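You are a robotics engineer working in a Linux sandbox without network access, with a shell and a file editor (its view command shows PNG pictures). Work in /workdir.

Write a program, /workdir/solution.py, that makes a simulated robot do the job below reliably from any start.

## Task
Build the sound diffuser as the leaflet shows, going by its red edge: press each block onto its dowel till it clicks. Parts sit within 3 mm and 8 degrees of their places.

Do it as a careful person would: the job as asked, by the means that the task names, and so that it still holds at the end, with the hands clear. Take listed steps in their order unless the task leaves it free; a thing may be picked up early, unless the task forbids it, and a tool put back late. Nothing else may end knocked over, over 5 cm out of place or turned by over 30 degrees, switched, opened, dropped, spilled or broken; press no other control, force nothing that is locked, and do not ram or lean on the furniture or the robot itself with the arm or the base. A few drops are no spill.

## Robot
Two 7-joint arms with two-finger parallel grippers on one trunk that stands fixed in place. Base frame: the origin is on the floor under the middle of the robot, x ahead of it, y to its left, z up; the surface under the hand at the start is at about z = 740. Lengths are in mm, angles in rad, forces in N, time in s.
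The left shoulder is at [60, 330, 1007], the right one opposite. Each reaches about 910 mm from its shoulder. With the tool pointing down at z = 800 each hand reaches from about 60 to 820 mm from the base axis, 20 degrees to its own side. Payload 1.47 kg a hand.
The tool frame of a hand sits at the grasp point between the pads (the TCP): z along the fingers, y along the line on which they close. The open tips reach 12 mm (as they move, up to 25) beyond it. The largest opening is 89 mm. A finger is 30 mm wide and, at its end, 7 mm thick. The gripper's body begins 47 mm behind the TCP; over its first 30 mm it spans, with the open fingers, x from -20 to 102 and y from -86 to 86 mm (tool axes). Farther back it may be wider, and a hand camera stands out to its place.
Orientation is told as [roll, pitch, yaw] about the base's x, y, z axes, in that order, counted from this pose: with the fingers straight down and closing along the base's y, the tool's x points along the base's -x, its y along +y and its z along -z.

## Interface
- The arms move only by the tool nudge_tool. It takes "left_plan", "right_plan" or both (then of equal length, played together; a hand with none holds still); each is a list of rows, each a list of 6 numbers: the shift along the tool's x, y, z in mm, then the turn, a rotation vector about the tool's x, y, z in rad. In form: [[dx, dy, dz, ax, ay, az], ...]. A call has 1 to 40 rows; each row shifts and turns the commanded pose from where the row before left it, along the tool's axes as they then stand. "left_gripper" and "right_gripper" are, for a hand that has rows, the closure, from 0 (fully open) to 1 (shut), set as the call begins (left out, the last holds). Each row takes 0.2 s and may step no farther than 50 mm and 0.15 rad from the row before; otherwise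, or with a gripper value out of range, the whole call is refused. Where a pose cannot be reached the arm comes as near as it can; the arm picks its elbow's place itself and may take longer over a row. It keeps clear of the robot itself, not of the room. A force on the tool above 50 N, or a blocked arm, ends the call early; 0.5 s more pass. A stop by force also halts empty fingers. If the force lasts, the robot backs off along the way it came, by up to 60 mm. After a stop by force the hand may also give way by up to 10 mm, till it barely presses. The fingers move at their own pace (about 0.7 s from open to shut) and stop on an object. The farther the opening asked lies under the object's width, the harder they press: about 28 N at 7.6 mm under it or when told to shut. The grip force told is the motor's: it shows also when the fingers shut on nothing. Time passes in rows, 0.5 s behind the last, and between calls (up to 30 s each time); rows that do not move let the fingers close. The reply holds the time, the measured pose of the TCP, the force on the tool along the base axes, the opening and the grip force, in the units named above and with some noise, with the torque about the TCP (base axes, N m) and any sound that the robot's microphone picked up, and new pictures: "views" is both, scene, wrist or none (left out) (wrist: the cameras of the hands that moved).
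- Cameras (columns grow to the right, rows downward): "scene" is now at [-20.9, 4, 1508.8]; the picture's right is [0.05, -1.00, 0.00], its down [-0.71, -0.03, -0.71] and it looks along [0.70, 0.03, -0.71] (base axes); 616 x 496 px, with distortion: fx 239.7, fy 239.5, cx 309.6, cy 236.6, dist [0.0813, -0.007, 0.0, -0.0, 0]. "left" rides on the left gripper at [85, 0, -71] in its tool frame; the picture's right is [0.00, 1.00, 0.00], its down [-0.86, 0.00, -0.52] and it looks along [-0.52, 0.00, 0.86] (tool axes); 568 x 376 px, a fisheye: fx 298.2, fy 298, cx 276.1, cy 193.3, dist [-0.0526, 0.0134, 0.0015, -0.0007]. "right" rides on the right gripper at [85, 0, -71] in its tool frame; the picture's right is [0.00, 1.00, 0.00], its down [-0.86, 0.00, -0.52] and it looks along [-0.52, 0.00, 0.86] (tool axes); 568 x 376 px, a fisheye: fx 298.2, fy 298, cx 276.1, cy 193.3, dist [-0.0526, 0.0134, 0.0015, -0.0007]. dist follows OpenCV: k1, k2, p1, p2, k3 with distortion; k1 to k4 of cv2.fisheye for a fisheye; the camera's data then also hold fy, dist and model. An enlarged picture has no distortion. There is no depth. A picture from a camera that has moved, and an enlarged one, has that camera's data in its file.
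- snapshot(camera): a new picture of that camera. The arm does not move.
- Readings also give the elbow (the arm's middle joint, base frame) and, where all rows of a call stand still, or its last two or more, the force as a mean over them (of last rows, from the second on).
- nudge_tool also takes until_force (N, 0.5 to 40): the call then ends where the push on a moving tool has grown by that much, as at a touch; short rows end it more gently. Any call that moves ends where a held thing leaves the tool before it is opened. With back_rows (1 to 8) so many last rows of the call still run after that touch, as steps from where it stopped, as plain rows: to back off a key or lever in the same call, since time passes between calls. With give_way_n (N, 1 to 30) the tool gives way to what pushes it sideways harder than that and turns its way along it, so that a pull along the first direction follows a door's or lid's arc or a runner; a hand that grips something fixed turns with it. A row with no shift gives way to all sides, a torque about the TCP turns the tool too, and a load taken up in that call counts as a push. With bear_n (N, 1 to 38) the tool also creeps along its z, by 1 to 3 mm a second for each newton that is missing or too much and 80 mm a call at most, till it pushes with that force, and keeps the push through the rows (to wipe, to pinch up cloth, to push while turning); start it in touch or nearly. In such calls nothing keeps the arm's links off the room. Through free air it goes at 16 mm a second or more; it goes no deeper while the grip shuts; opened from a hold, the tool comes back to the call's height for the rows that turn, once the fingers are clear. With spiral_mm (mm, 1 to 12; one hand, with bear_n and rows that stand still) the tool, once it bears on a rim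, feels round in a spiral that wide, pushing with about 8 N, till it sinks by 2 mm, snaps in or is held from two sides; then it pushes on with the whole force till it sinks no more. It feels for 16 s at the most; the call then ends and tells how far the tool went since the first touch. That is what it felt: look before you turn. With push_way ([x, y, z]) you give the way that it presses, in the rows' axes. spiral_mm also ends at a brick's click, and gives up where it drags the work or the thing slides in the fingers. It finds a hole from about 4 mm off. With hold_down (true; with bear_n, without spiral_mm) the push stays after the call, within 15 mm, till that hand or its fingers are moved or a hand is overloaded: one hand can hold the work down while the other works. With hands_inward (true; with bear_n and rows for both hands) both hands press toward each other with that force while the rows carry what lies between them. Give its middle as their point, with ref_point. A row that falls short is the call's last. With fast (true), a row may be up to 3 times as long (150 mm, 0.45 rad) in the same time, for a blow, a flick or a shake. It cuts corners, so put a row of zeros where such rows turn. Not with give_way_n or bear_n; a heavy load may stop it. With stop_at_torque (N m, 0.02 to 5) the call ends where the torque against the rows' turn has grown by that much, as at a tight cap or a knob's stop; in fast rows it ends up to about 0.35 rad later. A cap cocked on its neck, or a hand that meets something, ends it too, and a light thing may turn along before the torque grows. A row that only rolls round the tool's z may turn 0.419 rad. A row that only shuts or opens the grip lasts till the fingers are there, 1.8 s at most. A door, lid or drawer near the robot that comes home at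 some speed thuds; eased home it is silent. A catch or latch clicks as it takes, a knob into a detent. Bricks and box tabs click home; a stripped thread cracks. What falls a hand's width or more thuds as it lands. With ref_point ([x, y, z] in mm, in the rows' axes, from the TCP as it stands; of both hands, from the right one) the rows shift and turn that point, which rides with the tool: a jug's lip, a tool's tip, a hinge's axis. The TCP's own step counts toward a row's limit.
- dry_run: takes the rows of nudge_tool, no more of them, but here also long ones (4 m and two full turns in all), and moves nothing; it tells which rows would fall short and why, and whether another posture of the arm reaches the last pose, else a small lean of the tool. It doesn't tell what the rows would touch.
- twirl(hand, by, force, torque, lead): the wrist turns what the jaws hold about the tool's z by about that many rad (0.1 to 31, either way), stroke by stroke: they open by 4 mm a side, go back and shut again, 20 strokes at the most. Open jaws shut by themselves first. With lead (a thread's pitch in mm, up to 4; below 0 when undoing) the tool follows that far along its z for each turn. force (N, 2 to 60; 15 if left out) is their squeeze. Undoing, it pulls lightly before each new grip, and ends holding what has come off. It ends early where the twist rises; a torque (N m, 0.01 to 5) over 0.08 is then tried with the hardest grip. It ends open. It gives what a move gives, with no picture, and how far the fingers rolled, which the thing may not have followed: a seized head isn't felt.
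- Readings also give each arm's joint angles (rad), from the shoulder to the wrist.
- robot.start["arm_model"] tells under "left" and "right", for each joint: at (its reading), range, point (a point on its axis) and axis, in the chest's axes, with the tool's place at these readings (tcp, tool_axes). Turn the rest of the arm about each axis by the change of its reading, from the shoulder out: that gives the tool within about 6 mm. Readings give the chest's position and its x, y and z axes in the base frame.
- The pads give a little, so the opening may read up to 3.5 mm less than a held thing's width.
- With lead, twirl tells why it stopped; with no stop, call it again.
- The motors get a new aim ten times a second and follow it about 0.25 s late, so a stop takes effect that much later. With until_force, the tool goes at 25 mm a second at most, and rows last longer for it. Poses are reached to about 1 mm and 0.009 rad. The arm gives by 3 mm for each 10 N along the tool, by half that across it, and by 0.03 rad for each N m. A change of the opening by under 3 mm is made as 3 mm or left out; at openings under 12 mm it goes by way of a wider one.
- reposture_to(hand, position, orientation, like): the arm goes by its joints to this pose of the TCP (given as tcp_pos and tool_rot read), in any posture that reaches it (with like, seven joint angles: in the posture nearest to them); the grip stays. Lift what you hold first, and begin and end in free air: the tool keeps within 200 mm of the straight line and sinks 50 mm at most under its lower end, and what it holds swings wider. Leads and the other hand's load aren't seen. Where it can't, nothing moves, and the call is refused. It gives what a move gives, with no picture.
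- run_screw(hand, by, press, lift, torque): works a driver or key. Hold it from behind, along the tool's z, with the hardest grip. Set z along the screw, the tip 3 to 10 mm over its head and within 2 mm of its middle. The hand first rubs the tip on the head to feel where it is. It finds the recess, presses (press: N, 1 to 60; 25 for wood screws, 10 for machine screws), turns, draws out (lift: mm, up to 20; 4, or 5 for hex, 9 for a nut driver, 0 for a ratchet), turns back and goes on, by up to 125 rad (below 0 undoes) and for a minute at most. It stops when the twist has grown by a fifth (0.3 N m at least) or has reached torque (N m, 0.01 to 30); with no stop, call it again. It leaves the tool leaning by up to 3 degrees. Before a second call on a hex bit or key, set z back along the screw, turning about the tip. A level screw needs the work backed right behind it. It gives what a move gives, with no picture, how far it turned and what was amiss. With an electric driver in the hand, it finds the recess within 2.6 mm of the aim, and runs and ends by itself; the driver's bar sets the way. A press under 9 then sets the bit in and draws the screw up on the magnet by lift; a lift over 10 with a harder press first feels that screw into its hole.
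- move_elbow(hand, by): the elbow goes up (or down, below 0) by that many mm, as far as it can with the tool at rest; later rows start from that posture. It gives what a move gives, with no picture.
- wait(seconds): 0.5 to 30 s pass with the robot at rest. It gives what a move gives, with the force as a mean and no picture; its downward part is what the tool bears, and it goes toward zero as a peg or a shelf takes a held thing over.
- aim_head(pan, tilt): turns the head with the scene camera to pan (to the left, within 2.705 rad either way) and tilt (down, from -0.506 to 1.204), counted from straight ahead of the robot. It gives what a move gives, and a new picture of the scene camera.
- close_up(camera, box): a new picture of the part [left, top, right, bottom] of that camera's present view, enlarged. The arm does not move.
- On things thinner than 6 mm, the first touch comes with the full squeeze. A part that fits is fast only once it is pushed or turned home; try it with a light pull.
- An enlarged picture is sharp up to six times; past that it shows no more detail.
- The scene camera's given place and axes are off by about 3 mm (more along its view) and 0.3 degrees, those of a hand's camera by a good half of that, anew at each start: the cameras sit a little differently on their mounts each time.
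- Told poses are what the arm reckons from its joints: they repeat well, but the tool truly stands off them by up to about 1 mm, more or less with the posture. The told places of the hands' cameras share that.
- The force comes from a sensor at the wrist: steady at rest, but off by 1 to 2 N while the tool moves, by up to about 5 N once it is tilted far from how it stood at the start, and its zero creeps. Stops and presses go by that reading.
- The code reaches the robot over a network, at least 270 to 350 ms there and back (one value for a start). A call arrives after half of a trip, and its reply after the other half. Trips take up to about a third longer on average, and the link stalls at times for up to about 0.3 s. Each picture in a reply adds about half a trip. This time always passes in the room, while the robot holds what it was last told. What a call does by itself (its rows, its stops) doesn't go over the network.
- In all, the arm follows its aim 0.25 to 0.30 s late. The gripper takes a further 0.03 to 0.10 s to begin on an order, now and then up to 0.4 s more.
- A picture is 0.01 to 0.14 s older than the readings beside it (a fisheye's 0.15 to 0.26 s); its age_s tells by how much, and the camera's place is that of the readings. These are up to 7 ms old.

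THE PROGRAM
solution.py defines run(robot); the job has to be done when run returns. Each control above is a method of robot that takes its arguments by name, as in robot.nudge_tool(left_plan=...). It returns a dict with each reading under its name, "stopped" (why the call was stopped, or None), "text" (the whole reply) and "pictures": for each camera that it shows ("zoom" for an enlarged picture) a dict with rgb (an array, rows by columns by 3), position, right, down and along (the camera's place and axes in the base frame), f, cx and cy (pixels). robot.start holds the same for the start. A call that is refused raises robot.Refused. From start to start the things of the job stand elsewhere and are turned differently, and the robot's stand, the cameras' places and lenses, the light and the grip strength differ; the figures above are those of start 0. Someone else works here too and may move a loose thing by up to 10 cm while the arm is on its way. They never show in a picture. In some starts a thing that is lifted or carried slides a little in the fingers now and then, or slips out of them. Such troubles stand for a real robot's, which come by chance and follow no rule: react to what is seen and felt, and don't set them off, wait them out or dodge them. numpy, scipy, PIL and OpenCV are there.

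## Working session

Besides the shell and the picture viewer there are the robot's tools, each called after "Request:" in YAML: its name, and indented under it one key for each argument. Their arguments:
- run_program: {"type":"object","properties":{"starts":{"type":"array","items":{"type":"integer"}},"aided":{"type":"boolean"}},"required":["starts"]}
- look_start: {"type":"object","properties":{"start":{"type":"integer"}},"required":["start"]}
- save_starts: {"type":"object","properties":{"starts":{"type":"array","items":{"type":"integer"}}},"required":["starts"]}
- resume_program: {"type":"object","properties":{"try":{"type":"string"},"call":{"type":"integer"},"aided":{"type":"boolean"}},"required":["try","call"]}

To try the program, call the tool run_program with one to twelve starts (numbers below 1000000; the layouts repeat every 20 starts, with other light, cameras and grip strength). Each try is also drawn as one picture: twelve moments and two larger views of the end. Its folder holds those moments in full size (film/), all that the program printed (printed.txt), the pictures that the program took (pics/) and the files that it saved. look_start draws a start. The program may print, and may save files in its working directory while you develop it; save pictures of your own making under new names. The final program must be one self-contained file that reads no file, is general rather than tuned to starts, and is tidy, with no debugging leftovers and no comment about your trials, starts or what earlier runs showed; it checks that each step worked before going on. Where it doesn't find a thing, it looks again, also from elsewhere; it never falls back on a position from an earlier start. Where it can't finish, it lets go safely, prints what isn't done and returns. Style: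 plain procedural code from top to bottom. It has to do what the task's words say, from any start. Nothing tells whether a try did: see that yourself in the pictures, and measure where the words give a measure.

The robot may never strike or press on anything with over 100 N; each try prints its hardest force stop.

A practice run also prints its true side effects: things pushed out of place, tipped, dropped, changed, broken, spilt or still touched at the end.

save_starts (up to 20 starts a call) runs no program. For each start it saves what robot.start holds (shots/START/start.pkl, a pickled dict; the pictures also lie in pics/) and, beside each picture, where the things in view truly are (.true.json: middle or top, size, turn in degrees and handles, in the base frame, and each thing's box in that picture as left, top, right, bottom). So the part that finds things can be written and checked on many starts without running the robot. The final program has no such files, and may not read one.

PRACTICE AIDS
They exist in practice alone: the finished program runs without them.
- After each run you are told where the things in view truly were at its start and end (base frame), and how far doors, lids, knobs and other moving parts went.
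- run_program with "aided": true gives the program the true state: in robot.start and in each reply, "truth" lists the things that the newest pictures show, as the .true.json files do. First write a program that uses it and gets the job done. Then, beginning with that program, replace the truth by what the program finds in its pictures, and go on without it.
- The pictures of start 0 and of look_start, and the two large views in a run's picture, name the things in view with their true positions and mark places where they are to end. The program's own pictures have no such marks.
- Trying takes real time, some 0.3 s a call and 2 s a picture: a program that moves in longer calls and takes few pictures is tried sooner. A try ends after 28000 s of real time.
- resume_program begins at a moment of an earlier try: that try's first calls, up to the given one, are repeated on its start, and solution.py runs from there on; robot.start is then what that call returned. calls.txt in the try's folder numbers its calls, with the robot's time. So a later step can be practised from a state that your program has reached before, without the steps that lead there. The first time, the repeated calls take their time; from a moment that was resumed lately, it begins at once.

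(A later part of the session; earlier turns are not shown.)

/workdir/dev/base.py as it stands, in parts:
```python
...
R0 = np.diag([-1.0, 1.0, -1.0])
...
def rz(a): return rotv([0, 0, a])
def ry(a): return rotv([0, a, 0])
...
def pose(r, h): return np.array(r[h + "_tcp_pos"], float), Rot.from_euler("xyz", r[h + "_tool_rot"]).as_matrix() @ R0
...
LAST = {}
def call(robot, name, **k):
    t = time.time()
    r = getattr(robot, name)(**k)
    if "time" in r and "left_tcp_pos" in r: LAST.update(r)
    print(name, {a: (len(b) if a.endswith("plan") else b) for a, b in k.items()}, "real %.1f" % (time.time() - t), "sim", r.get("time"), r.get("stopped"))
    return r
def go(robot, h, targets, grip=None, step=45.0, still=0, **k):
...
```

View /workdir/dev/m.png

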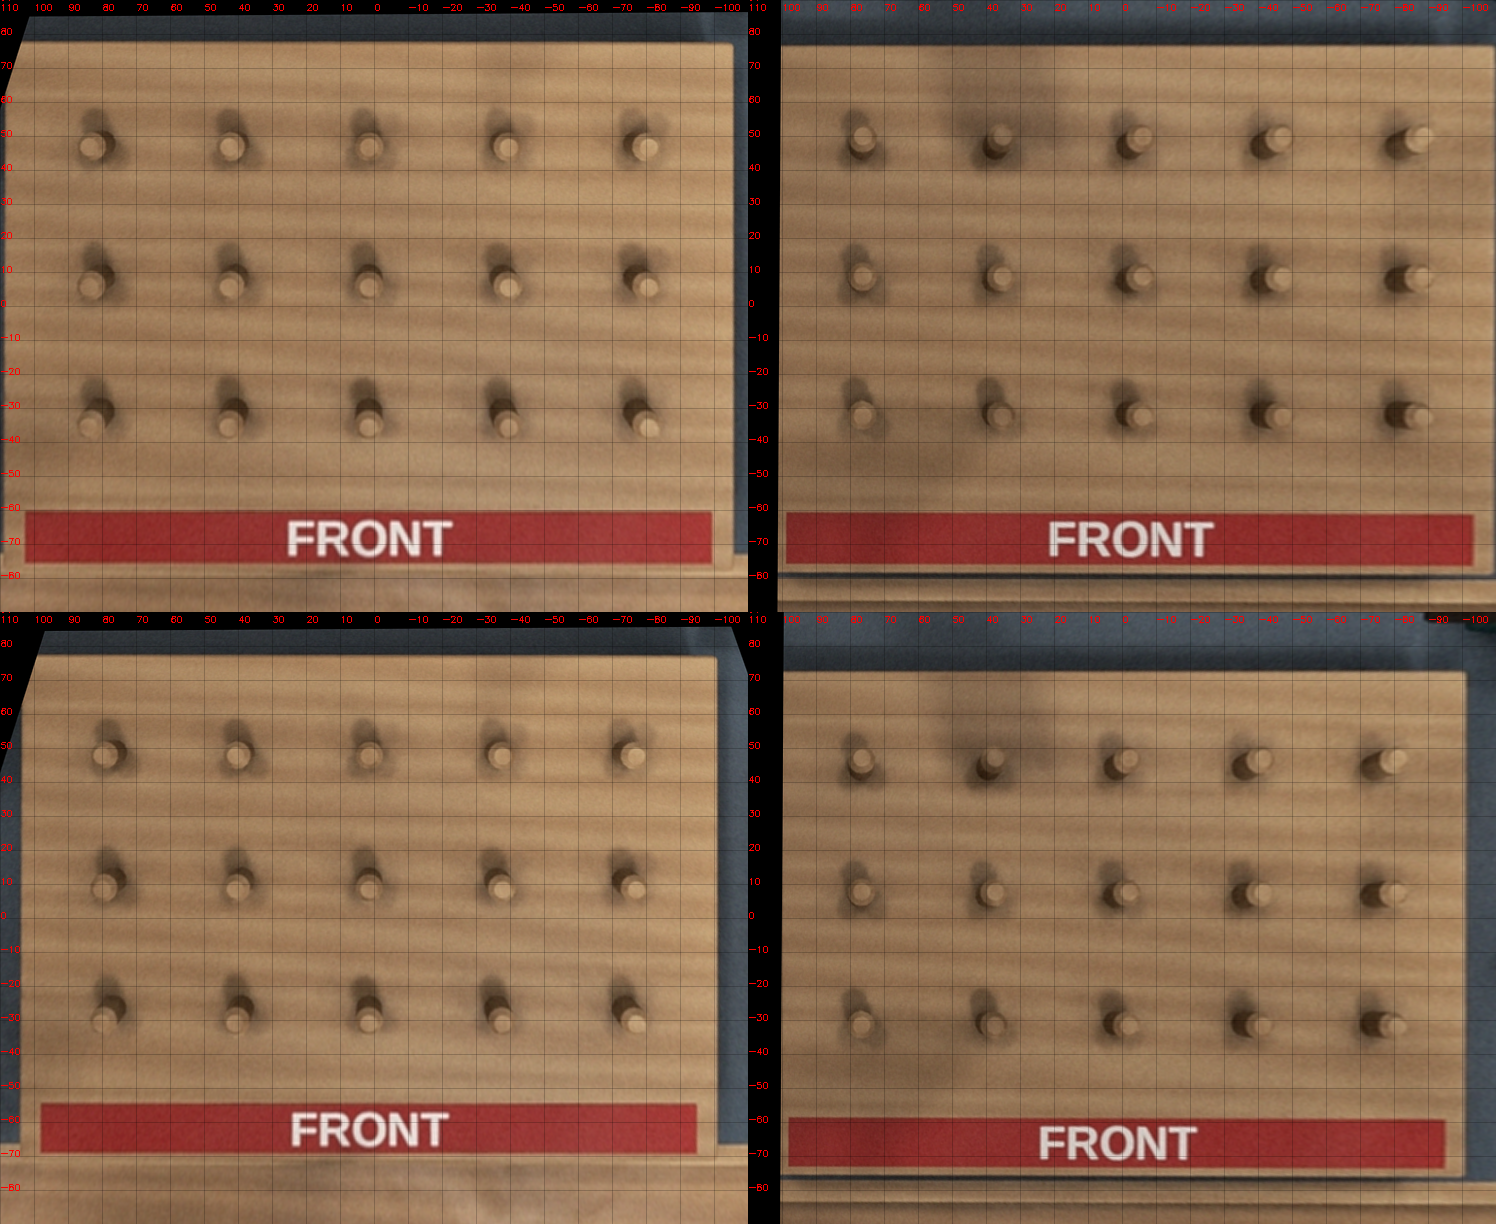

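```bash
cd /workdir && cat dev/base.py > solution.py; cat >> solution.py <<'EOF'
def brief(r, h="right"):
    extra = [l for l in r["text"].split("\n") if not l.startswith(("left_", "right_", "time", "chest", "head", "right joints", "left joints"))]
    print("      ", r[h + "_tcp_pos"], r[h + "_tool_rot"], r[h + "_ft_force"], r[h + "_moment"], r[h + "_gripper_width"], extra, [k for k in r if not k.startswith(("left", "right"))] if extra else "")
def tip(w): return 12 + np.sqrt(55**2 - (w / 2 - 9)**2) - 42.04
def run(robot):
    LAST.update(robot.start)
    h = "right"
    Q = rz(np.radians(-100)) @ R0
    r = go(robot, h, [([575, -285, 900], Q)], grip=0.38)
    for d in ([0, 0, 0, 0, 0, 0], [0.3, 0, 0, 0, 0, 0], [0.3, 0, 0, 0, 0, 0], [0.3, 0, 0, 0, 0, 0], [-0.3, 0, 0, 0, 0, 0], [-0.3, 0, 0, 0, 0, 0], [0, 0.5, 0, 0, 0, 0], [0, -0.5, 0, 0, 0, 0], [0, 0, 0, 0.004, 0, 0], [0, 0, 0, 0.004, 0, 0], [0, 0, 0, -0.004, 0, 0], [0, 0, 0, 0, 0, 0.004], [0, 0, 0, 0, 0, -0.004]):
        r = robot.nudge_tool(right_plan=[d]); LAST.update(r); print(d); brief(r)
    for i in range(3): r = go(robot, h, [([575, -285, 900], Q)])
    z = 782 - 20 + tip(37)
    r = go(robot, h, [([575, -285, z + 30], Q)], views="wrist")
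    r = go(robot, h, [([575, -285, z], Q)], until_force=8); brief(r)
    r = go(robot, h, [([575, -285, z], Q)]); brief(r)
    r = go(robot, h, [], grip=1, still=1); brief(r)
    r = go(robot, h, [([575, -285, z + 80], Q)], views="wrist"); brief(r)
    Q = rz(np.pi) @ R0
    D = np.array([625.5, -89, z + 18])
    r = go(robot, h, [(D + [0, 0, 60], Q), (D + [0, 0, 14], Q)], views="wrist"); brief(r)
    call(robot, "close_up", camera="right", box=[160, 130, 400, 370])
    for off in ([0, 4], [0, 3], [0, 2], [0, 1], [0, 0], [0, -1], [0, -2], [0, -3], [3, 0], [2, 0], [-2, 0], [-3, 0]):
        print("OFF", off)
        A = D + [off[0], off[1], 12]
        go(robot, h, [(A, Q)]); go(robot, h, [(A, Q)])
        r = go(robot, h, [(A - [0, 0, 11], Q)], step=1.0, until_force=2.5); brief(r)
        if "click" in r["text"]: break
        go(robot, h, [(A, Q)])
    A = D + [0, 0, 12]
    go(robot, h, [(A, Q)]); go(robot, h, [(A, Q)])
    for i in range(22):
        r = robot.nudge_tool(right_plan=[[0, 0, 1, 0, 0, 0]]); LAST.update(r); brief(r)
        if abs(r["right_ft_force"][2]) > 33: break
    r = go(robot, h, [], grip=0.4, still=2); brief(r)
    r = go(robot, h, [(D + [0, 0, 60], Q)], views="wrist"); brief(r)
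EOF
```

```text
(no output)
```

Request:
run_program:
  starts: [0]

```text
start 0: the program ran to its end; ended at 129 s after 98 calls; force stops 0; side effects: none; picture: runs/005_start0/film.png
truly, at the start (base frame, mm): diffuser backing panel middle [616.0, -50.0, 765.0], turned -90.0 degrees; tall diffuser block middle [815.0, 156.0, 771.0], turned -71.0 degrees; tall diffuser block middle [796.0, -227.0, 771.0], turned 73.0 degrees; tall diffuser block middle [759.0, 182.0, 804.0], turned -90.0 degrees; tall diffuser block middle [790.0, -301.0, 771.0], turned -81.0 degrees; high diffuser block middle [705.0, 111.0, 771.0], turned 31.0 degrees; high diffuser block middle [729.0, -214.0, 771.0], turned -94.0 degrees; high diffuser block middle [731.0, 241.0, 771.0], turned -70.0 degrees; high diffuser block middle [674.0, -308.0, 771.0], turned 109.0 degrees; low diffuser block middle [651.0, -379.0, 771.0], turned 176.0 degrees; low diffuser block middle [739.0, 319.0, 771.0], turned 70.0 degrees; low diffuser block middle [575.0, 117.0, 771.0], turned 36.0 degrees; low diffuser block middle [610.0, -224.0, 771.0], turned -148.0 degrees; short diffuser block middle [592.0, 224.0, 767.0], turned 80.0 degrees; short diffuser block middle [575.0, -285.0, 767.0], turned 170.0 degrees; short diffuser block middle [626.0, 286.0, 767.0], turned -178.0 degrees
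truly, at the end (base frame, mm): diffuser backing panel middle [617.0, -50.0, 765.0], turned -90.0 degrees; tall diffuser block middle [815.0, 156.0, 771.0], turned -71.0 degrees; tall diffuser block middle [796.0, -227.0, 771.0], turned 73.0 degrees; tall diffuser block middle [759.0, 182.0, 804.0], turned -90.0 degrees; tall diffuser block middle [790.0, -301.0, 771.0], turned -81.0 degrees; high diffuser block middle [705.0, 111.0, 771.0], turned 31.0 degrees; high diffuser block middle [729.0, -214.0, 771.0], turned -94.0 degrees; high diffuser block middle [731.0, 241.0, 771.0], turned -70.0 degrees; high diffuser block middle [674.0, -308.0, 771.0], turned 109.0 degrees; low diffuser block middle [651.0, -379.0, 771.0], turned 176.0 degrees; low diffuser block middle [739.0, 319.0, 771.0], turned 70.0 degrees; low diffuser block middle [575.0, 117.0, 771.0], turned 36.0 degrees; low diffuser block middle [610.0, -224.0, 771.0], turned -148.0 degrees; short diffuser block middle [592.0, 224.0, 767.0], turned 80.0 degrees; short diffuser block middle [625.0, -89.0, 786.0], turned 90.0 degrees; short diffuser block middle [626.0, 286.0, 767.0], turned -178.0 degrees
89.0, 813.9] [-0.002, 0.001, 3.14] [-0.4, -0.2, -0.2] [0.04, -0.06, -0.01] 38.1 [] 
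       [624.6, -88.8, 812.9] [-0.002, 0.001, 3.14] [-0.4, -0.4, -0.3] [0.07, -0.05, -0.01] 38.1 [] 
       [624.6, -89.1, 811.6] [-0.002, 0.001, 3.14] [-0.3, -0.2, 0.0] [0.03, -0.04, 0.0] 38.1 [] 
       [624.6, -89.1, 810.7] [-0.002, 0.001, 3.14] [-0.2, 0.0, -0.6] [0.0, -0.03, 0.0] 38.1 [] 
       [624.5, -89.0, 810.7] [-0.002, 0.001, 3.14] [-0.2, 0.0, -0.5] [0.01, -0.04, 0.0] 38.1 [] 
       [624.6, -89.0, 809.4] [-0.002, 0.001, 3.14] [0.0, 0.1, -0.2] [-0.01, 0.0, 0.0] 38.1 [] 
       [624.7, -88.8, 808.1] [-0.002, 0.001, 3.14] [-0.5, -0.1, -0.1] [0.02, -0.08, -0.01] 38.1 [] 
       [624.6, -89.0, 807.0] [-0.002, 0.001, 3.14] [-0.3, 0.3, 0.0] [-0.04, -0.04, 0.0] 38.1 [] 
       [624.7, -89.0, 806.1] [-0.002, 0.001, 3.14] [-0.1, 0.3, -0.3] [-0.03, -0.01, 0.0] 38.1 [] 
       [624.7, -89.0, 805.4] [-0.002, 0.001, 3.14] [-0.1, 0.1, 0.6] [-0.01, -0.01, 0.0] 38.1 [] 
       [624.7, -88.9, 805.4] [-0.002, 0.001, 3.14] [-0.1, -0.2, 1.7] [-0.02, 0.05, 0.0] 38.1 [] 
       [624.8, -88.9, 805.3] [-0.002, 0.001, 3.14] [-0.9, -0.3, 4.0] [-0.07, 0.02, 0.0] 38.1 [] 
       [624.8, -88.8, 805.3] [0.0, 0.001, 3.14] [-1.8, -0.9, 5.6] [-0.09, 0.05, 0.0] 38.1 [] 
       [624.9, -88.7, 805.3] [0.0, 0.001, 3.14] [-2.6, -1.5, 7.1] [-0.09, 0.07, 0.0] 38.1 [] 
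       [624.9, -88.7, 805.2] [0.0, 0.001, 3.14] [-3.3, -2.2, 9.1] [-0.09, 0.12, 0.0] 38.1 [] 
       [624.9, -88.6, 805.2] [0.0, 0.001, 3.14] [-4.2, -2.7, 10.8] [-0.11, 0.11, 0.0] 38.1 [] 
       [625.0, -88.5, 805.2] [0.0, 0.001, 3.14] [-4.8, -3.3, 12.6] [-0.12, 0.15, 0.0] 38.1 [] 
       [625.1, -88.5, 805.2] [-0.002, 0.003, 3.14] [-5.2, -2.2, 13.4] [-0.12, 0.15, -0.01] 38.1 [] 
       [625.1, -88.5, 805.1] [0.0, 0.003, 3.14] [-6.1, -3.0, 15.2] [-0.1, 0.15, 0.0] 38.1 [] 
       [625.1, -88.5, 805.1] [-0.002, 0.005, 3.14] [-4.6, -2.7, 15.9] [-0.09, 0.15, 0.0] 38.1 [] 
       [625.2, -88.3, 805.0] [-0.002, 0.005, 3.14] [-5.4, -3.1, 17.8] [-0.12, 0.16, -0.01] 38.1 [] 
nudge_tool {'right_plan': 2, 'right_gripper': 0.4} real 4.2 sim 127.6 None
       [625.0, -88.5, 805.2] [-0.002, 0.001, 3.14] [-0.4, 0.0, -0.5] [0.0, -0.05, 0.0] 52.8 [] 
nudge_tool {'right_plan': 2, 'views': 'wrist'} real 2.3 sim 128.9 None
   err [ -0.7   -0.6  -11.43] [0.002  0.     0.0076] q [2.857, -0.853, -2.169, 1.506, -0.738, 1.18, 0.808] F [-0.2, -0.7, -0.3] w 52.8 0.0
       [624.8, -89.6, 852.7] [-0.002, 0.0, -3.134] [-0.2, -0.7, -0.3] [0.09, -0.02, -0.01] 52.8 []
```

```bash
cd /workdir; grep -v "^nudge_tool.*None$" runs/005*/printed.txt | sed 's/ q \[[^]]*\]//' | cut -c1-260 | head -150;  ls runs/005*/pics | grep -v json
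```

```text
   err [-0.4  1.   0.9] [-0.0007 -0.0039  0.0033] F [0.3, 0.5, 0.1] w 54.7 0.0
[0, 0, 0, 0, 0, 0]
       [574.5, -285.1, 900.7] [0.002, 0.0, -1.742] [-0.4, -0.1, 0.0] [0.02, -0.06, -0.01] 54.7 [] 
[0.3, 0, 0, 0, 0, 0]
       [574.5, -285.1, 900.8] [0.002, 0.0, -1.742] [-0.1, -0.2, 0.1] [0.03, -0.01, -0.01] 54.7 [] 
[0.3, 0, 0, 0, 0, 0]
       [575.4, -284.0, 900.7] [0.002, 0.0, -1.742] [0.0, -0.1, -0.6] [0.02, 0.0, 0.0] 54.7 [] 
[0.3, 0, 0, 0, 0, 0]
       [575.4, -284.0, 900.8] [0.002, 0.0, -1.742] [-0.2, 0.0, -0.2] [-0.01, -0.03, 0.0] 54.7 [] 
[-0.3, 0, 0, 0, 0, 0]
       [575.4, -284.0, 900.7] [0.002, 0.0, -1.742] [-0.1, -0.1, -0.3] [0.01, -0.02, 0.0] 54.7 [] 
[-0.3, 0, 0, 0, 0, 0]
       [575.4, -284.0, 900.7] [0.002, 0.0, -1.742] [-0.2, -0.1, -0.4] [0.02, -0.02, -0.01] 54.7 [] 
[0, 0.5, 0, 0, 0, 0]
       [575.6, -284.6, 900.7] [0.002, 0.0, -1.742] [0.3, -0.1, 0.3] [0.0, 0.04, -0.01] 54.7 [] 
[0, -0.5, 0, 0, 0, 0]
       [575.6, -285.0, 900.6] [0.002, 0.0, -1.742] [-0.2, 0.1, -0.1] [-0.02, -0.04, 0.0] 54.7 [] 
[0, 0, 0, 0.004, 0, 0]
       [575.6, -285.0, 900.6] [0.002, 0.0, -1.742] [-0.1, -0.1, -0.2] [0.01, -0.02, 0.0] 54.7 [] 
[0, 0, 0, 0.004, 0, 0]
       [574.6, -284.7, 900.7] [-0.006, -0.001, -1.741] [0.0, 0.2, -0.1] [-0.02, -0.01, -0.01] 54.7 [] 
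[0, 0, 0, -0.004, 0, 0]
       [574.6, -284.8, 900.6] [-0.006, -0.001, -1.741] [0.0, 0.1, -0.3] [-0.01, 0.0, 0.0] 54.7 [] 
[0, 0, 0, 0, 0, 0.004]
       [574.6, -284.8, 900.6] [-0.006, -0.001, -1.741] [-0.3, 0.2, -0.1] [-0.01, -0.04, -0.01] 54.7 [] 
[0, 0, 0, 0, 0, -0.004]
       [574.6, -284.8, 900.6] [-0.006, -0.001, -1.741] [-0.1, 0.3, -0.3] [-0.04, -0.02, -0.01] 54.7 [] 
   err [0.5 0.2 0.5] [-0.0003 -0.002   0.0033] F [0.0, 0.0, -0.1] w 54.7 0.0
   err [-0.3  0.1 -0.6] [-0.0004 -0.002  -0.0067] F [0.1, 0.1, 0.0] w 54.7 0.1
   err [-0.3  0.1  0.5] [-0.0003 -0.002   0.0033] F [0.0, 0.2, -0.3] w 54.7 0.1
   err [ 0.4   0.3  -0.53] [ 0.0004  0.002  -0.0057] F [-0.2, 0.0, 0.2] w 54.7 0.0
   err [-0.5   0.    0.17] [0.     0.     0.0053] F [0.1, 0.3, -0.2] w 54.7 0.1
       [574.5, -285.0, 786.3] [0.0, 0.0, -1.74] [0.1, 0.3, -0.2] [-0.03, 0.02, 0.0] 54.7 [] 
   err [ 0.3   0.1  -0.13] [ 0.0004  0.002  -0.0037] F [0.1, 0.1, -0.4] w 54.7 0.1
       [575.3, -284.9, 786.0] [-0.002, 0.0, -1.749] [0.1, 0.1, -0.4] [0.0, 0.01, 0.0] 54.7 [] 
       [575.3, -285.0, 785.9] [-0.002, 0.0, -1.749] [0.0, 0.3, -0.2] [-0.03, 0.0, -0.01] 38.1 [] 
   err [ 0.2   0.2  -0.83] [-0.0003 -0.002   0.0013] F [-0.3, 0.1, -0.5] w 38.1 28.1
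       [575.2, -284.8, 865.3] [0.002, 0.0, -1.744] [-0.3, 0.1, -0.5] [-0.02, -0.03, -0.01] 38.1 [] 
   err [-0.2  -0.2   1.37] [-0.001  -0.002   0.0036] F [-0.6, 0.5, -0.5] w 38.1 27.4
       [625.3, -89.2, 819.5] [0.001, 0.002, -3.138] [-0.6, 0.5, -0.5] [-0.06, -0.1, -0.01] 38.1 [] 
close_up {'camera': 'right', 'box': [160, 130, 400, 370]} real 1.2 sim None None
OFF [0, 4]
   err [-0.4   0.3  -0.13] [-0.002  -0.002  -0.0066] F [-0.2, -0.1, -0.4] w 38.1 27.6
   err [ 1.   -0.5   0.37] [0.005  0.003  0.0016] F [-0.5, -0.2, -0.7] w 38.1 28.4
nudge_tool {'right_plan': 12, 'until_force': 2.5} real 1.8 sim 37.1 stopped in row 6 (right hand): the force on the tool changed by as much as was asked; the commanded pose now lies on the row's line, as far along as the tool got
   err [-0.1  -0.3   7.97] [0.003  0.003  0.0016] F [-0.1, 0.0, 0.1] w 38.1 27.7
       [625.4, -85.3, 813.1] [-0.003, -0.003, -3.14] [-0.1, 0.0, 0.1] [0.01, -0.04, 0.0] 38.1 ["stopped in row 6 (right hand): the force on the tool changed by as much as was asked; the commanded pose now lies on the row's line, as far along as the tool got"] 
   err [ 0.1  -0.6  -0.03] [0.003  0.003  0.0016] F [-0.1, 0.0, 0.0] w 38.1 27.7
OFF [0, 3]
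   err [-0.2   0.7  -0.43] [-0.005  -0.005   0.0016] F [-0.4, -0.4, -0.6] w 38.1 27.7
   err [ 0.1  -0.4  -0.23] [-0.006   0.003   0.0016] F [-0.1, -0.2, -0.4] w 38.1 27.9
nudge_tool {'right_plan': 11, 'until_force': 2.5} real 2.0 sim 42.6 stopped in row 7 (right hand): the force on the tool changed by as much as was asked; the commanded pose now lies on the row's line, as far along as the tool got
   err [ 0.4  -0.9   6.97] [0.003  0.003  0.0016] F [0.2, -0.2, 0.2] w 38.1 27.7
       [625.9, -86.9, 812.1] [-0.003, -0.003, -3.14] [0.2, -0.2, 0.2] [-0.07, -0.02, 0.0] 38.1 ["stopped in row 7 (right hand): the force on the tool changed by as much as was asked; the commanded pose now lies on the row's line, as far along as the tool got"]
   err [-0.3   0.9   0.07] [ 0.003  -0.004  -0.0066] F [-0.2, 0.1, -0.5] w 38.1 28.0
OFF [0, 2]
   err [ 0.7  -0.1   0.37] [-0.006   0.003  -0.0004] F [0.0, 0.0, -0.4] w 38.1 27.2
   err [-1.2  -0.1  -0.03] [ 0.003  -0.005   0.0016] F [-0.1, -0.2, -0.6] w 38.1 27.5
nudge_tool {'right_plan': 12, 'until_force': 2.5} real 1.8 sim 48.1 stopped in row 7 (right hand): the force on the tool changed by as much as was asked; the commanded pose now lies on the row's line, as far along as the tool got
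   err [ 0.5  -0.6   6.37] [ 0.003  -0.005  -0.0004] F [-0.3, -0.1, 0.1] w 38.1 27.2
       [626.0, -87.6, 811.5] [-0.003, 0.005, -3.142] [-0.3, -0.1, 0.1] [-0.03, -0.07, -0.01] 38.1 ["stopped in row 7 (right hand): the force on the tool changed by as much as was asked; the commanded pose now lies on the row's line, as far along as the tool go
   err [-0.2   0.3   0.37] [0.004  0.004  0.0016] F [-0.2, -0.1, -0.9] w 38.1 27.3
OFF [0, 1]
   err [-0.3   0.4  -0.03] [-0.007   0.003  -0.0004] F [-0.3, -0.3, -0.9] w 38.1 27.9
   err [-0.6   0.   -0.33] [ 0.004  -0.005   0.0016] F [-0.2, -0.1, -0.3] w 38.1 27.7
nudge_tool {'right_plan': 11, 'until_force': 2.5} real 1.8 sim 53.6 stopped in row 7 (right hand): the force on the tool changed by as much as was asked; the commanded pose now lies on the row's line, as far along as the tool got
   err [ 0.   -0.3   5.67] [0.004  0.004  0.0006] F [-0.2, 0.0, 0.3] w 38.1 27.9
       [625.5, -88.3, 810.8] [-0.004, -0.004, -3.141] [-0.2, 0.0, 0.3] [0.0, -0.01, -0.01] 38.1 ["stopped in row 7 (right hand): the force on the tool changed by as much as was asked; the commanded pose now lies on the row's line, as far along as the tool got"
   err [ 0.2   0.   -0.73] [-0.004  -0.002  -0.0016] F [-0.2, -0.1, -0.3] w 38.1 27.7
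OFF [0, 0]
   err [0.4  0.2  0.97] [-0.002  -0.002  -0.0006] F [-0.2, 0.1, -0.4] w 38.1 27.5
   err [-0.9   0.   -0.43] [-0.002  -0.002  -0.0006] F [0.0, 0.2, -0.4] w 38.1 28.1
nudge_tool {'right_plan': 11, 'until_force': 2.5} real 1.8 sim 59.2 stopped in row 7 (right hand): the force on the tool changed by as much as was asked; the commanded pose now lies on the row's line, as far along as the tool got
   err [-0.2   0.3   5.87] [ 0.005  -0.002   0.0004] F [-0.4, 0.1, -0.2] w 38.1 27.6
       [625.3, -88.7, 811.0] [-0.005, 0.002, 3.142] [-0.4, 0.1, -0.2] [-0.03, -0.02, -0.01] 38.1 ["stopped in row 7 (right hand): the force on the tool changed by as much as was asked; the commanded pose now lies on the row's line, as far along as the tool got
   err [ 0.3  -0.5   0.17] [-0.004   0.007  -0.0016] F [-0.3, -0.2, -1.0] w 38.1 27.5
OFF [0, -1]
   err [ 0.6  -0.5   0.07] [ 0.004  -0.002   0.0004] F [0.1, -0.7, -0.2] w 38.1 27.8
   err [-0.5   0.8  -0.23] [-0.004  -0.002  -0.0006] F [-0.4, 0.1, -0.4] w 38.1 27.6
nudge_tool {'right_plan': 11, 'until_force': 2.5} real 3.5 sim 64.8 stopped in row 7 (right hand): the force on the tool changed by as much as was asked; the commanded pose now lies on the row's line, as far along as the tool got
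   err [-0.4   0.1   5.67] [-0.002  -0.002  -0.0006] F [0.1, 0.6, 0.2] w 38.1 27.5
       [625.1, -89.9, 810.8] [0.002, 0.002, 3.141] [0.1, 0.6, 0.2] [0.03, -0.03, 0.0] 38.1 ["stopped in row 7 (right hand): the force on the tool changed by as much as was asked; the commanded pose now lies on the row's line, as far along as the tool got"] ['s
   err [-0.3   0.1   0.57] [-0.002  -0.002  -0.0006] F [-0.1, -0.1, -0.4] w 38.1 27.6
OFF [0, -2]
   err [ 0.9  -0.1   0.17] [ 0.005   0.007  -0.0006] F [0.0, 0.1, -0.3] w 38.1 27.6
   err [-0.4  -0.1  -0.73] [-0.004  -0.003   0.0004] F [-0.3, 0.0, -0.1] w 38.1 27.9
nudge_tool {'right_plan': 11, 'until_force': 2.5} real 2.6 sim 70.5 stopped in row 7 (right hand): the force on the tool changed by as much as was asked; the commanded pose now lies on the row's line, as far along as the tool got
   err [-0.1   0.4   6.67] [-0.002  -0.002   0.0004] F [-0.4, 0.9, 0.0] w 38.1 27.3
       [625.4, -90.6, 811.8] [0.002, 0.002, 3.142] [-0.4, 0.9, 0.0] [0.01, -0.06, 0.0] 38.1 ["stopped in row 7 (right hand): the force on the tool changed by as much as was asked; the commanded pose now lies on the row's line, as far along as the tool got"] ['
   err [ 0.6  -1.3   0.67] [ 0.006  -0.002  -0.0016] F [-0.4, -0.7, -0.6] w 38.1 28.3
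OFF [0, -3]
   err [-0.8   0.8  -0.93] [-0.004   0.007   0.0076] F [0.1, -0.3, -0.2] w 38.1 27.5
   err [ 0.1  -0.4   0.07] [-0.003  -0.002  -0.0016] F [0.0, -0.4, -0.6] w 38.1 27.7
nudge_tool {'right_plan': 12, 'until_force': 2.5} real 2.2 sim 76.0 stopped in row 7 (right hand): the force on the tool changed by as much as was asked; the commanded pose now lies on the row's line, as far along as the tool got
   err [-0.1   0.2   7.47] [ 0.007  -0.002  -0.0006] F [-0.2, 0.6, -0.2] w 38.1 27.7
       [625.4, -91.8, 812.6] [-0.007, 0.002, 3.141] [-0.2, 0.6, -0.2] [0.03, -0.02, 0.0] 38.1 ["stopped in row 7 (right hand): the force on the tool changed by as much as was asked; the commanded pose now lies on the row's line, as far along as the tool got"] 
   err [ 0.3  -0.5   0.37] [-0.003  -0.002  -0.0016] F [-0.3, 0.0, -0.2] w 38.1 28.0
OFF [3, 0]
   err [-0.5   0.3  -0.03] [-0.003  -0.002  -0.0016] F [-0.1, -0.2, -0.6] w 38.1 27.8
   err [-0.5   0.4  -0.13] [-0.003  -0.002  -0.0016] F [-0.1, -0.2, -0.7] w 38.1 27.5
nudge_tool {'right_plan': 11, 'until_force': 2.5} real 2.0 sim 81.3 stopped in row 6 (right hand): the force on the tool changed by as much as was asked; the commanded pose now lies on the row's line, as far along as the tool got
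   err [-0.1  -0.1   7.97] [ 0.005  -0.     -0.0016] F [-0.2, -0.2, -0.3] w 38.1 27.3
       [628.4, -89.1, 813.1] [-0.005, 0.0, 3.14] [-0.2, -0.2, -0.3] [0.03, -0.06, 0.0] 38.1 ["stopped in row 6 (right hand): the force on the tool changed by as much as was asked; the commanded pose now lies on the row's line, as far along as the tool got"] ['
   err [-0.1   0.1  -0.23] [-0.003   0.001  -0.0016] F [-0.1, -0.2, -0.6] w 38.1 28.3
OFF [2, 0]
   err [-0.2   0.1   0.17] [0.005  0.     0.0086] F [0.1, 0.1, 0.0] w 38.1 28.2
   err [ 0.1  -0.1   0.17] [-0.004   0.     -0.0016] F [0.1, -0.2, -0.4] w 38.1 27.6
nudge_tool {'right_plan': 12, 'until_force': 2.5} real 2.5 sim 86.8 stopped in row 6 (right hand): the force on the tool changed by as much as was asked; the commanded pose now lies on the row's line, as far along as the tool got
   err [0.   0.3  7.87] [-0.004   0.     -0.0016] F [0.0, 0.2, -0.1] w 38.1 27.8
       [627.5, -88.7, 813.0] [0.004, 0.0, 3.14] [0.0, 0.2, -0.1] [-0.02, -0.03, -0.01] 38.1 ["stopped in row 6 (right hand): the force on the tool changed by as much as was asked; the commanded pose now lies on the row's line, as far along as the tool got"] ['
   err [-0.1  -0.6  -0.33] [ 0.005   0.002  -0.0016] F [-0.1, -0.1, -0.5] w 38.1 27.8
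OFF [-2, 0]
   err [ 0.4   0.   -0.03] [-0.003   0.     -0.0016] F [0.1, 0.2, 0.0] w 38.1 27.9
   err [ 0.4   0.3  -0.13] [-0.003   0.002  -0.0016] F [-0.1, 0.2, -0.1] w 38.1 27.5
nudge_tool {'right_plan': 11, 'until_force': 2.5} real 2.2 sim 92.6 stopped in row 8 (right hand): the force on the tool changed by as much as was asked; the commanded pose now lies on the row's line, as far along as the tool got
   err [0.6  0.3  4.47] [-0.003  -0.      0.0004] F [0.0, 0.0, -0.6] w 38.1 27.9
       [624.1, -88.7, 809.6] [0.003, 0.0, 3.142] [0.0, 0.0, -0.6] [-0.01, 0.0, 0.0] 38.1 ["stopped in row 8 (right hand): the force on the tool changed by as much as was asked; the commanded pose now lies on the row's line, as far along as the tool got"] ['sto
   err [-0.6   0.2   0.87] [ 0.005  -0.     -0.0016] F [-0.1, -0.2, -0.5] w 38.1 28.0
OFF [-3, 0]
   err [ 0.1   0.3  -0.03] [-0.002   0.002   0.0056] F [-0.1, 0.2, -0.5] w 38.1 27.6
   err [ 0.1  -0.4   0.57] [-0.      0.002   0.0036] F [-0.2, 0.3, -0.6] w 38.1 27.7
nudge_tool {'right_plan': 12, 'until_force': 2.5} real 2.5 sim 98.1 stopped in row 7 (right hand): the force on the tool changed by as much as was asked; the commanded pose now lies on the row's line, as far along as the tool got
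   err [ 0.5  -0.1   6.57] [ 0.      0.     -0.0056] F [0.1, -0.2, 0.2] w 38.1 27.6
       [623.0, -89.1, 811.7] [0.0, 0.0, 3.136] [0.1, -0.2, 0.2] [0.0, -0.06, 0.0] 38.1 ["stopped in row 7 (right hand): the force on the tool changed by as much as was asked; the commanded pose now lies on the row's line, as far along as the tool got"] ['stopp
   err [-0.8  -0.3  -0.43] [0.     0.     0.0036] F [-0.1, 0.1, -0.5] w 38.1 27.7
   err [ 1.1  -0.2   0.37] [ 0.002  -0.003  -0.0036] F [0.2, -0.2, 0.3] w 38.1 27.5
   err [-0.8   0.1   0.17] [ 0.002  -0.001  -0.0016] F [0.0, 0.3, -0.4] w 38.1 28.1
       [624.8, -88.9, 815.2] [-0.002, 0.001, 3.14] [-0.2, 0.0, -0.3] [0.01, -0.03, -0.01] 38.1 [] 
       [624.6, -89.0, 813.9] [-0.002, 0.001, 3.14] [-0.4, -0.2, -0.2] [0.04, -0.06, -0.01] 38.1 [] 
       [624.6, -88.8, 812.9] [-0.002, 0.001, 3.14] [-0.4, -0.4, -0.3] [0.07, -0.05, -0.01] 38.1 [] 
       [624.6, -89.1, 811.6] [-0.002, 0.001, 3.14] [-0.3, -0.2, 0.0] [0.03, -0.04, 0.0] 38.1 [] 
       [624.6, -89.1, 810.7] [-0.002, 0.001, 3.14] [-0.2, 0.0, -0.6] [0.0, -0.03, 0.0] 38.1 [] 
       [624.5, -89.0, 810.7] [-0.002, 0.001, 3.14] [-0.2, 0.0, -0.5] [0.01, -0.04, 0.0] 38.1 [] 
       [624.6, -89.0, 809.4] [-0.002, 0.001, 3.14] [0.0, 0.1, -0.2] [-0.01, 0.0, 0.0] 38.1 [] 
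       [624.7, -88.8, 808.1] [-0.002, 0.001, 3.14] [-0.5, -0.1, -0.1] [0.02, -0.08, -0.01] 38.1 [] 
       [624.6, -89.0, 807.0] [-0.002, 0.001, 3.14] [-0.3, 0.3, 0.0] [-0.04, -0.04, 0.0] 38.1 [] 
       [624.7, -89.0, 806.1] [-0.002, 0.001, 3.14] [-0.1, 0.3, -0.3] [-0.03, -0.01, 0.0] 38.1 [] 
       [624.7, -89.0, 805.4] [-0.002, 0.001, 3.14] [-0.1, 0.1, 0.6] [-0.01, -0.01, 0.0] 38.1 [] 
       [624.7, -88.9, 805.4] [-0.002, 0.001, 3.14] [-0.1, -0.2, 1.7] [-0.02, 0.05, 0.0] 38.1 [] 
       [624.8, -88.9, 805.3] [-0.002, 0.001, 3.14] [-0.9, -0.3, 4.0] [-0.07, 0.02, 0.0] 38.1 [] 
       [624.8, -88.8, 805.3] [0.0, 0.001, 3.14] [-1.8, -0.9, 5.6] [-0.09, 0.05, 0.0] 38.1 [] 
       [624.9, -88.7, 805.3] [0.0, 0.001, 3.14] [-2.6, -1.5, 7.1] [-0.09, 0.07, 0.0] 38.1 [] 
       [624.9, -88.7, 805.2] [0.0, 0.001, 3.14] [-3.3, -2.2, 9.1] [-0.09, 0.12, 0.0] 38.1 [] 
       [624.9, -88.6, 805.2] [0.0, 0.001, 3.14] [-4.2, -2.7, 10.8] [-0.11, 0.11, 0.0] 38.1 [] 
       [625.0, -88.5, 805.2] [0.0, 0.001, 3.14] [-4.8, -3.3, 12.6] [-0.12, 0.15, 0.0] 38.1 [] 
       [625.1, -88.5, 805.2] [-0.002, 0.003, 3.14] [-5.2, -2.2, 13.4] [-0.12, 0.15, -0.01] 38.1 [] 
       [625.1, -88.5, 805.1] [0.0, 0.003, 3.14] [-6.1, -3.0, 15.2] [-0.1, 0.15, 0.0] 38.1 [] 
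       [625.1, -88.5, 805.1] [-0.002, 0.005, 3.14] [-4.6, -2.7, 15.9] [-0.09, 0.15, 0.0] 38.1 [] 
       [625.2, -88.3, 805.0] [-0.002, 0.005, 3.14] [-5.4, -3.1, 17.8] [-0.12, 0.16, -0.01] 38.1 [] 
       [625.0, -88.5, 805.2] [-0.002, 0.001, 3.14] [-0.4, 0.0, -0.5] [0.0, -0.05, 0.0] 52.8 [] 
000_left.png
000_right.png
000_scene.png
021_right.png
027_right.png
028_right.png
029_zoom.png
120_right.png
```

```bash
cd /workdir && cat >> dev/base.py <<'EOF'
ARM = {}
def setup(start):
    for h in ("left", "right"):
        m = start["arm_model"][h]
        C, c = np.array(start["chest axes"], float).T, np.array(start["chest position"], float)
        ax = np.array(m["axis"]) @ C.T
        ARM[h] = dict(at=np.array(m["at"]), rng=np.array(m["range"]), pt=np.array(m["point"]) @ C.T + c, ax=ax / np.linalg.norm(ax, axis=1)[:, None],
                      tcp=C @ m["tcp"] + c, R=Rot.from_matrix(C @ np.array(m["tool_axes"]).T).as_matrix())
def fk(h, q):
    a = ARM[h]; R, t = np.eye(3), np.zeros(3); pts, axs = [], []
    Ms = Rot.from_rotvec(a["ax"] * (q - a["at"])[:, None]).as_matrix()
    for M, p, w in zip(Ms, a["pt"], a["ax"]):
        pts.append(R @ p + t); axs.append(R @ w)
        t = t + R @ (p - M @ p); R = R @ M
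    return R @ a["tcp"] + t, R @ a["R"], np.array(pts), np.array(axs)
def ik(h, p, R):
    a = ARM[h]; s = a["pt"][0]; c = p - 247 * R[:, 2] - s
    q = np.array([np.arctan2(c[1], c[0]) * a["ax"][0, 2], 0.3, 0, 1.5, 0, 1.2, 0])
    R1 = fk(h, q)[1]; q[6] = np.arctan2(R[:, 0] @ R1[:, 1] - R[:, 1] @ R1[:, 0], R[:, 0] @ R1[:, 0] + R[:, 1] @ R1[:, 1]) * np.sign(fk(h, q)[3][6] @ R1[:, 2])
    for i in range(60):
        p1, R1, pts, axs = fk(h, q)
        e = np.r_[(p - p1) / 300, Rot.from_matrix(R @ R1.T).as_rotvec()]
        if np.abs(e).max() < 1e-3: break
        J = np.c_[np.cross(axs, p1 - pts) / 300, axs].T; J[:, 2] = 0
        d = J.T @ np.linalg.solve(J @ J.T + 1e-3 * np.eye(6), e)
        q = q + d * min(1, 0.4 / np.abs(d).max())
    else: return None
    q[[0, 4, 6]] = (q[[0, 4, 6]] + np.pi) % (2 * np.pi) - np.pi
    return q
def rpy(R): return [float(x) for x in Rot.from_matrix(R @ R0.T).as_euler("xyz")]
def jump(robot, h, p, R):
    p = np.array(p, float); q = ik(h, p, R); t = time.time(); t0 = LAST["time"]; q0 = np.array(LAST[h + "_joint angles"])
    try: r = robot.reposture_to(hand=h, position=[float(x) for x in p], orientation=rpy(R), like=[float(x) for x in q])
    except robot.Refused as e: print("REFUSED", e); return
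    LAST.update(r); p1, R1 = pose(r, h)
    print("jump real %.1f sim %.1f dq %.2f" % (time.time() - t, r["time"] - t0, np.abs(q - q0).max()), "like", np.round(q, 2), "got", np.round(r[h + "_joint angles"], 2), np.round(p1 - p, 1), r["stopped"])
    return r
def brief(r, h="right"):
    extra = [l for l in r["text"].split("\n") if not l.startswith(("left_", "right_", "time", "chest", "head", "right joints", "left joints"))]
    print("      ", r[h + "_tcp_pos"], r[h + "_tool_rot"], r[h + "_ft_force"], r[h + "_moment"], r[h + "_gripper_width"], extra, [k for k in r if not k.startswith(("left", "right", "chest", "head"))] if extra else "")
def tip(w): return 12 + np.sqrt(55**2 - (w / 2 - 9)**2) - 42.04
EOF
cat dev/base.py > solution.py; cat >> solution.py <<'EOF'
def run(robot):
    LAST.update(robot.start); setup(robot.start); print(time.time())
    T = robot.start["truth"]
    pan = [t for t in T if "panel" in t["name"]][0]
    b = [t for t in T if "short" in t["name"] and t["centre"][1] < pan["centre"][1]][0]
    h = "right"
    jump(robot, "left", [250, 560, 1000], rz(2.5) @ R0)
    yaw = min((b["yaw"] + 90 * k for k in range(-6, 7)), key=lambda a: abs(a - 260))
    Q = rz(np.radians(yaw)) @ R0
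    c = np.array(b["centre"])
    jump(robot, h, c + [0, 0, 130], Q)
    z = 782 - 20 + tip(37)
    r = go(robot, h, [([c[0], c[1], z], Q)], grip=0.4)
    r = go(robot, h, [], grip=1, still=1)
    r = go(robot, h, [([c[0], c[1], z + 100], Q)])
    Q = rz(np.pi) @ R0
    D = np.array([pan["centre"][0] + 9, pan["centre"][1] - 39 + 1.5, z + 18])
    jump(robot, h, D + [0, 0, 80], Q)
    r = go(robot, h, [(D + [0, 0, 12], Q)])
    mode = int(round(robot.start["left_tcp_pos"][0]))
    if mode == 378: r = go(robot, h, [], still=2, bear_n=32, spiral_mm=3)
    elif mode == 427: r = go(robot, h, [(D - [0, 0, 25], Q)], step=2, until_force=32)
    elif mode == 437: r = go(robot, h, [], still=15, bear_n=32, give_way_n=2)
    else: r = go(robot, h, [], still=10, bear_n=32)
    brief(r)
    r = go(robot, h, [], grip=0.4, still=1); brief(r)
    r = go(robot, h, [(D + [0, 0, 80], Q)])
    for a in (1.57, 2.0, -2.0, -1.57):
        Q = rz(a) @ ry(-1.1) @ rz(np.pi) @ R0
        jump(robot, h, [420, -200, 900], Q)
        r = go(robot, h, [([420, -200, 800], Q)], views="scene")
        r = go(robot, h, [([420, -200, 900], Q)])
    print(time.time())
EOF
```

```text
(no output)
```

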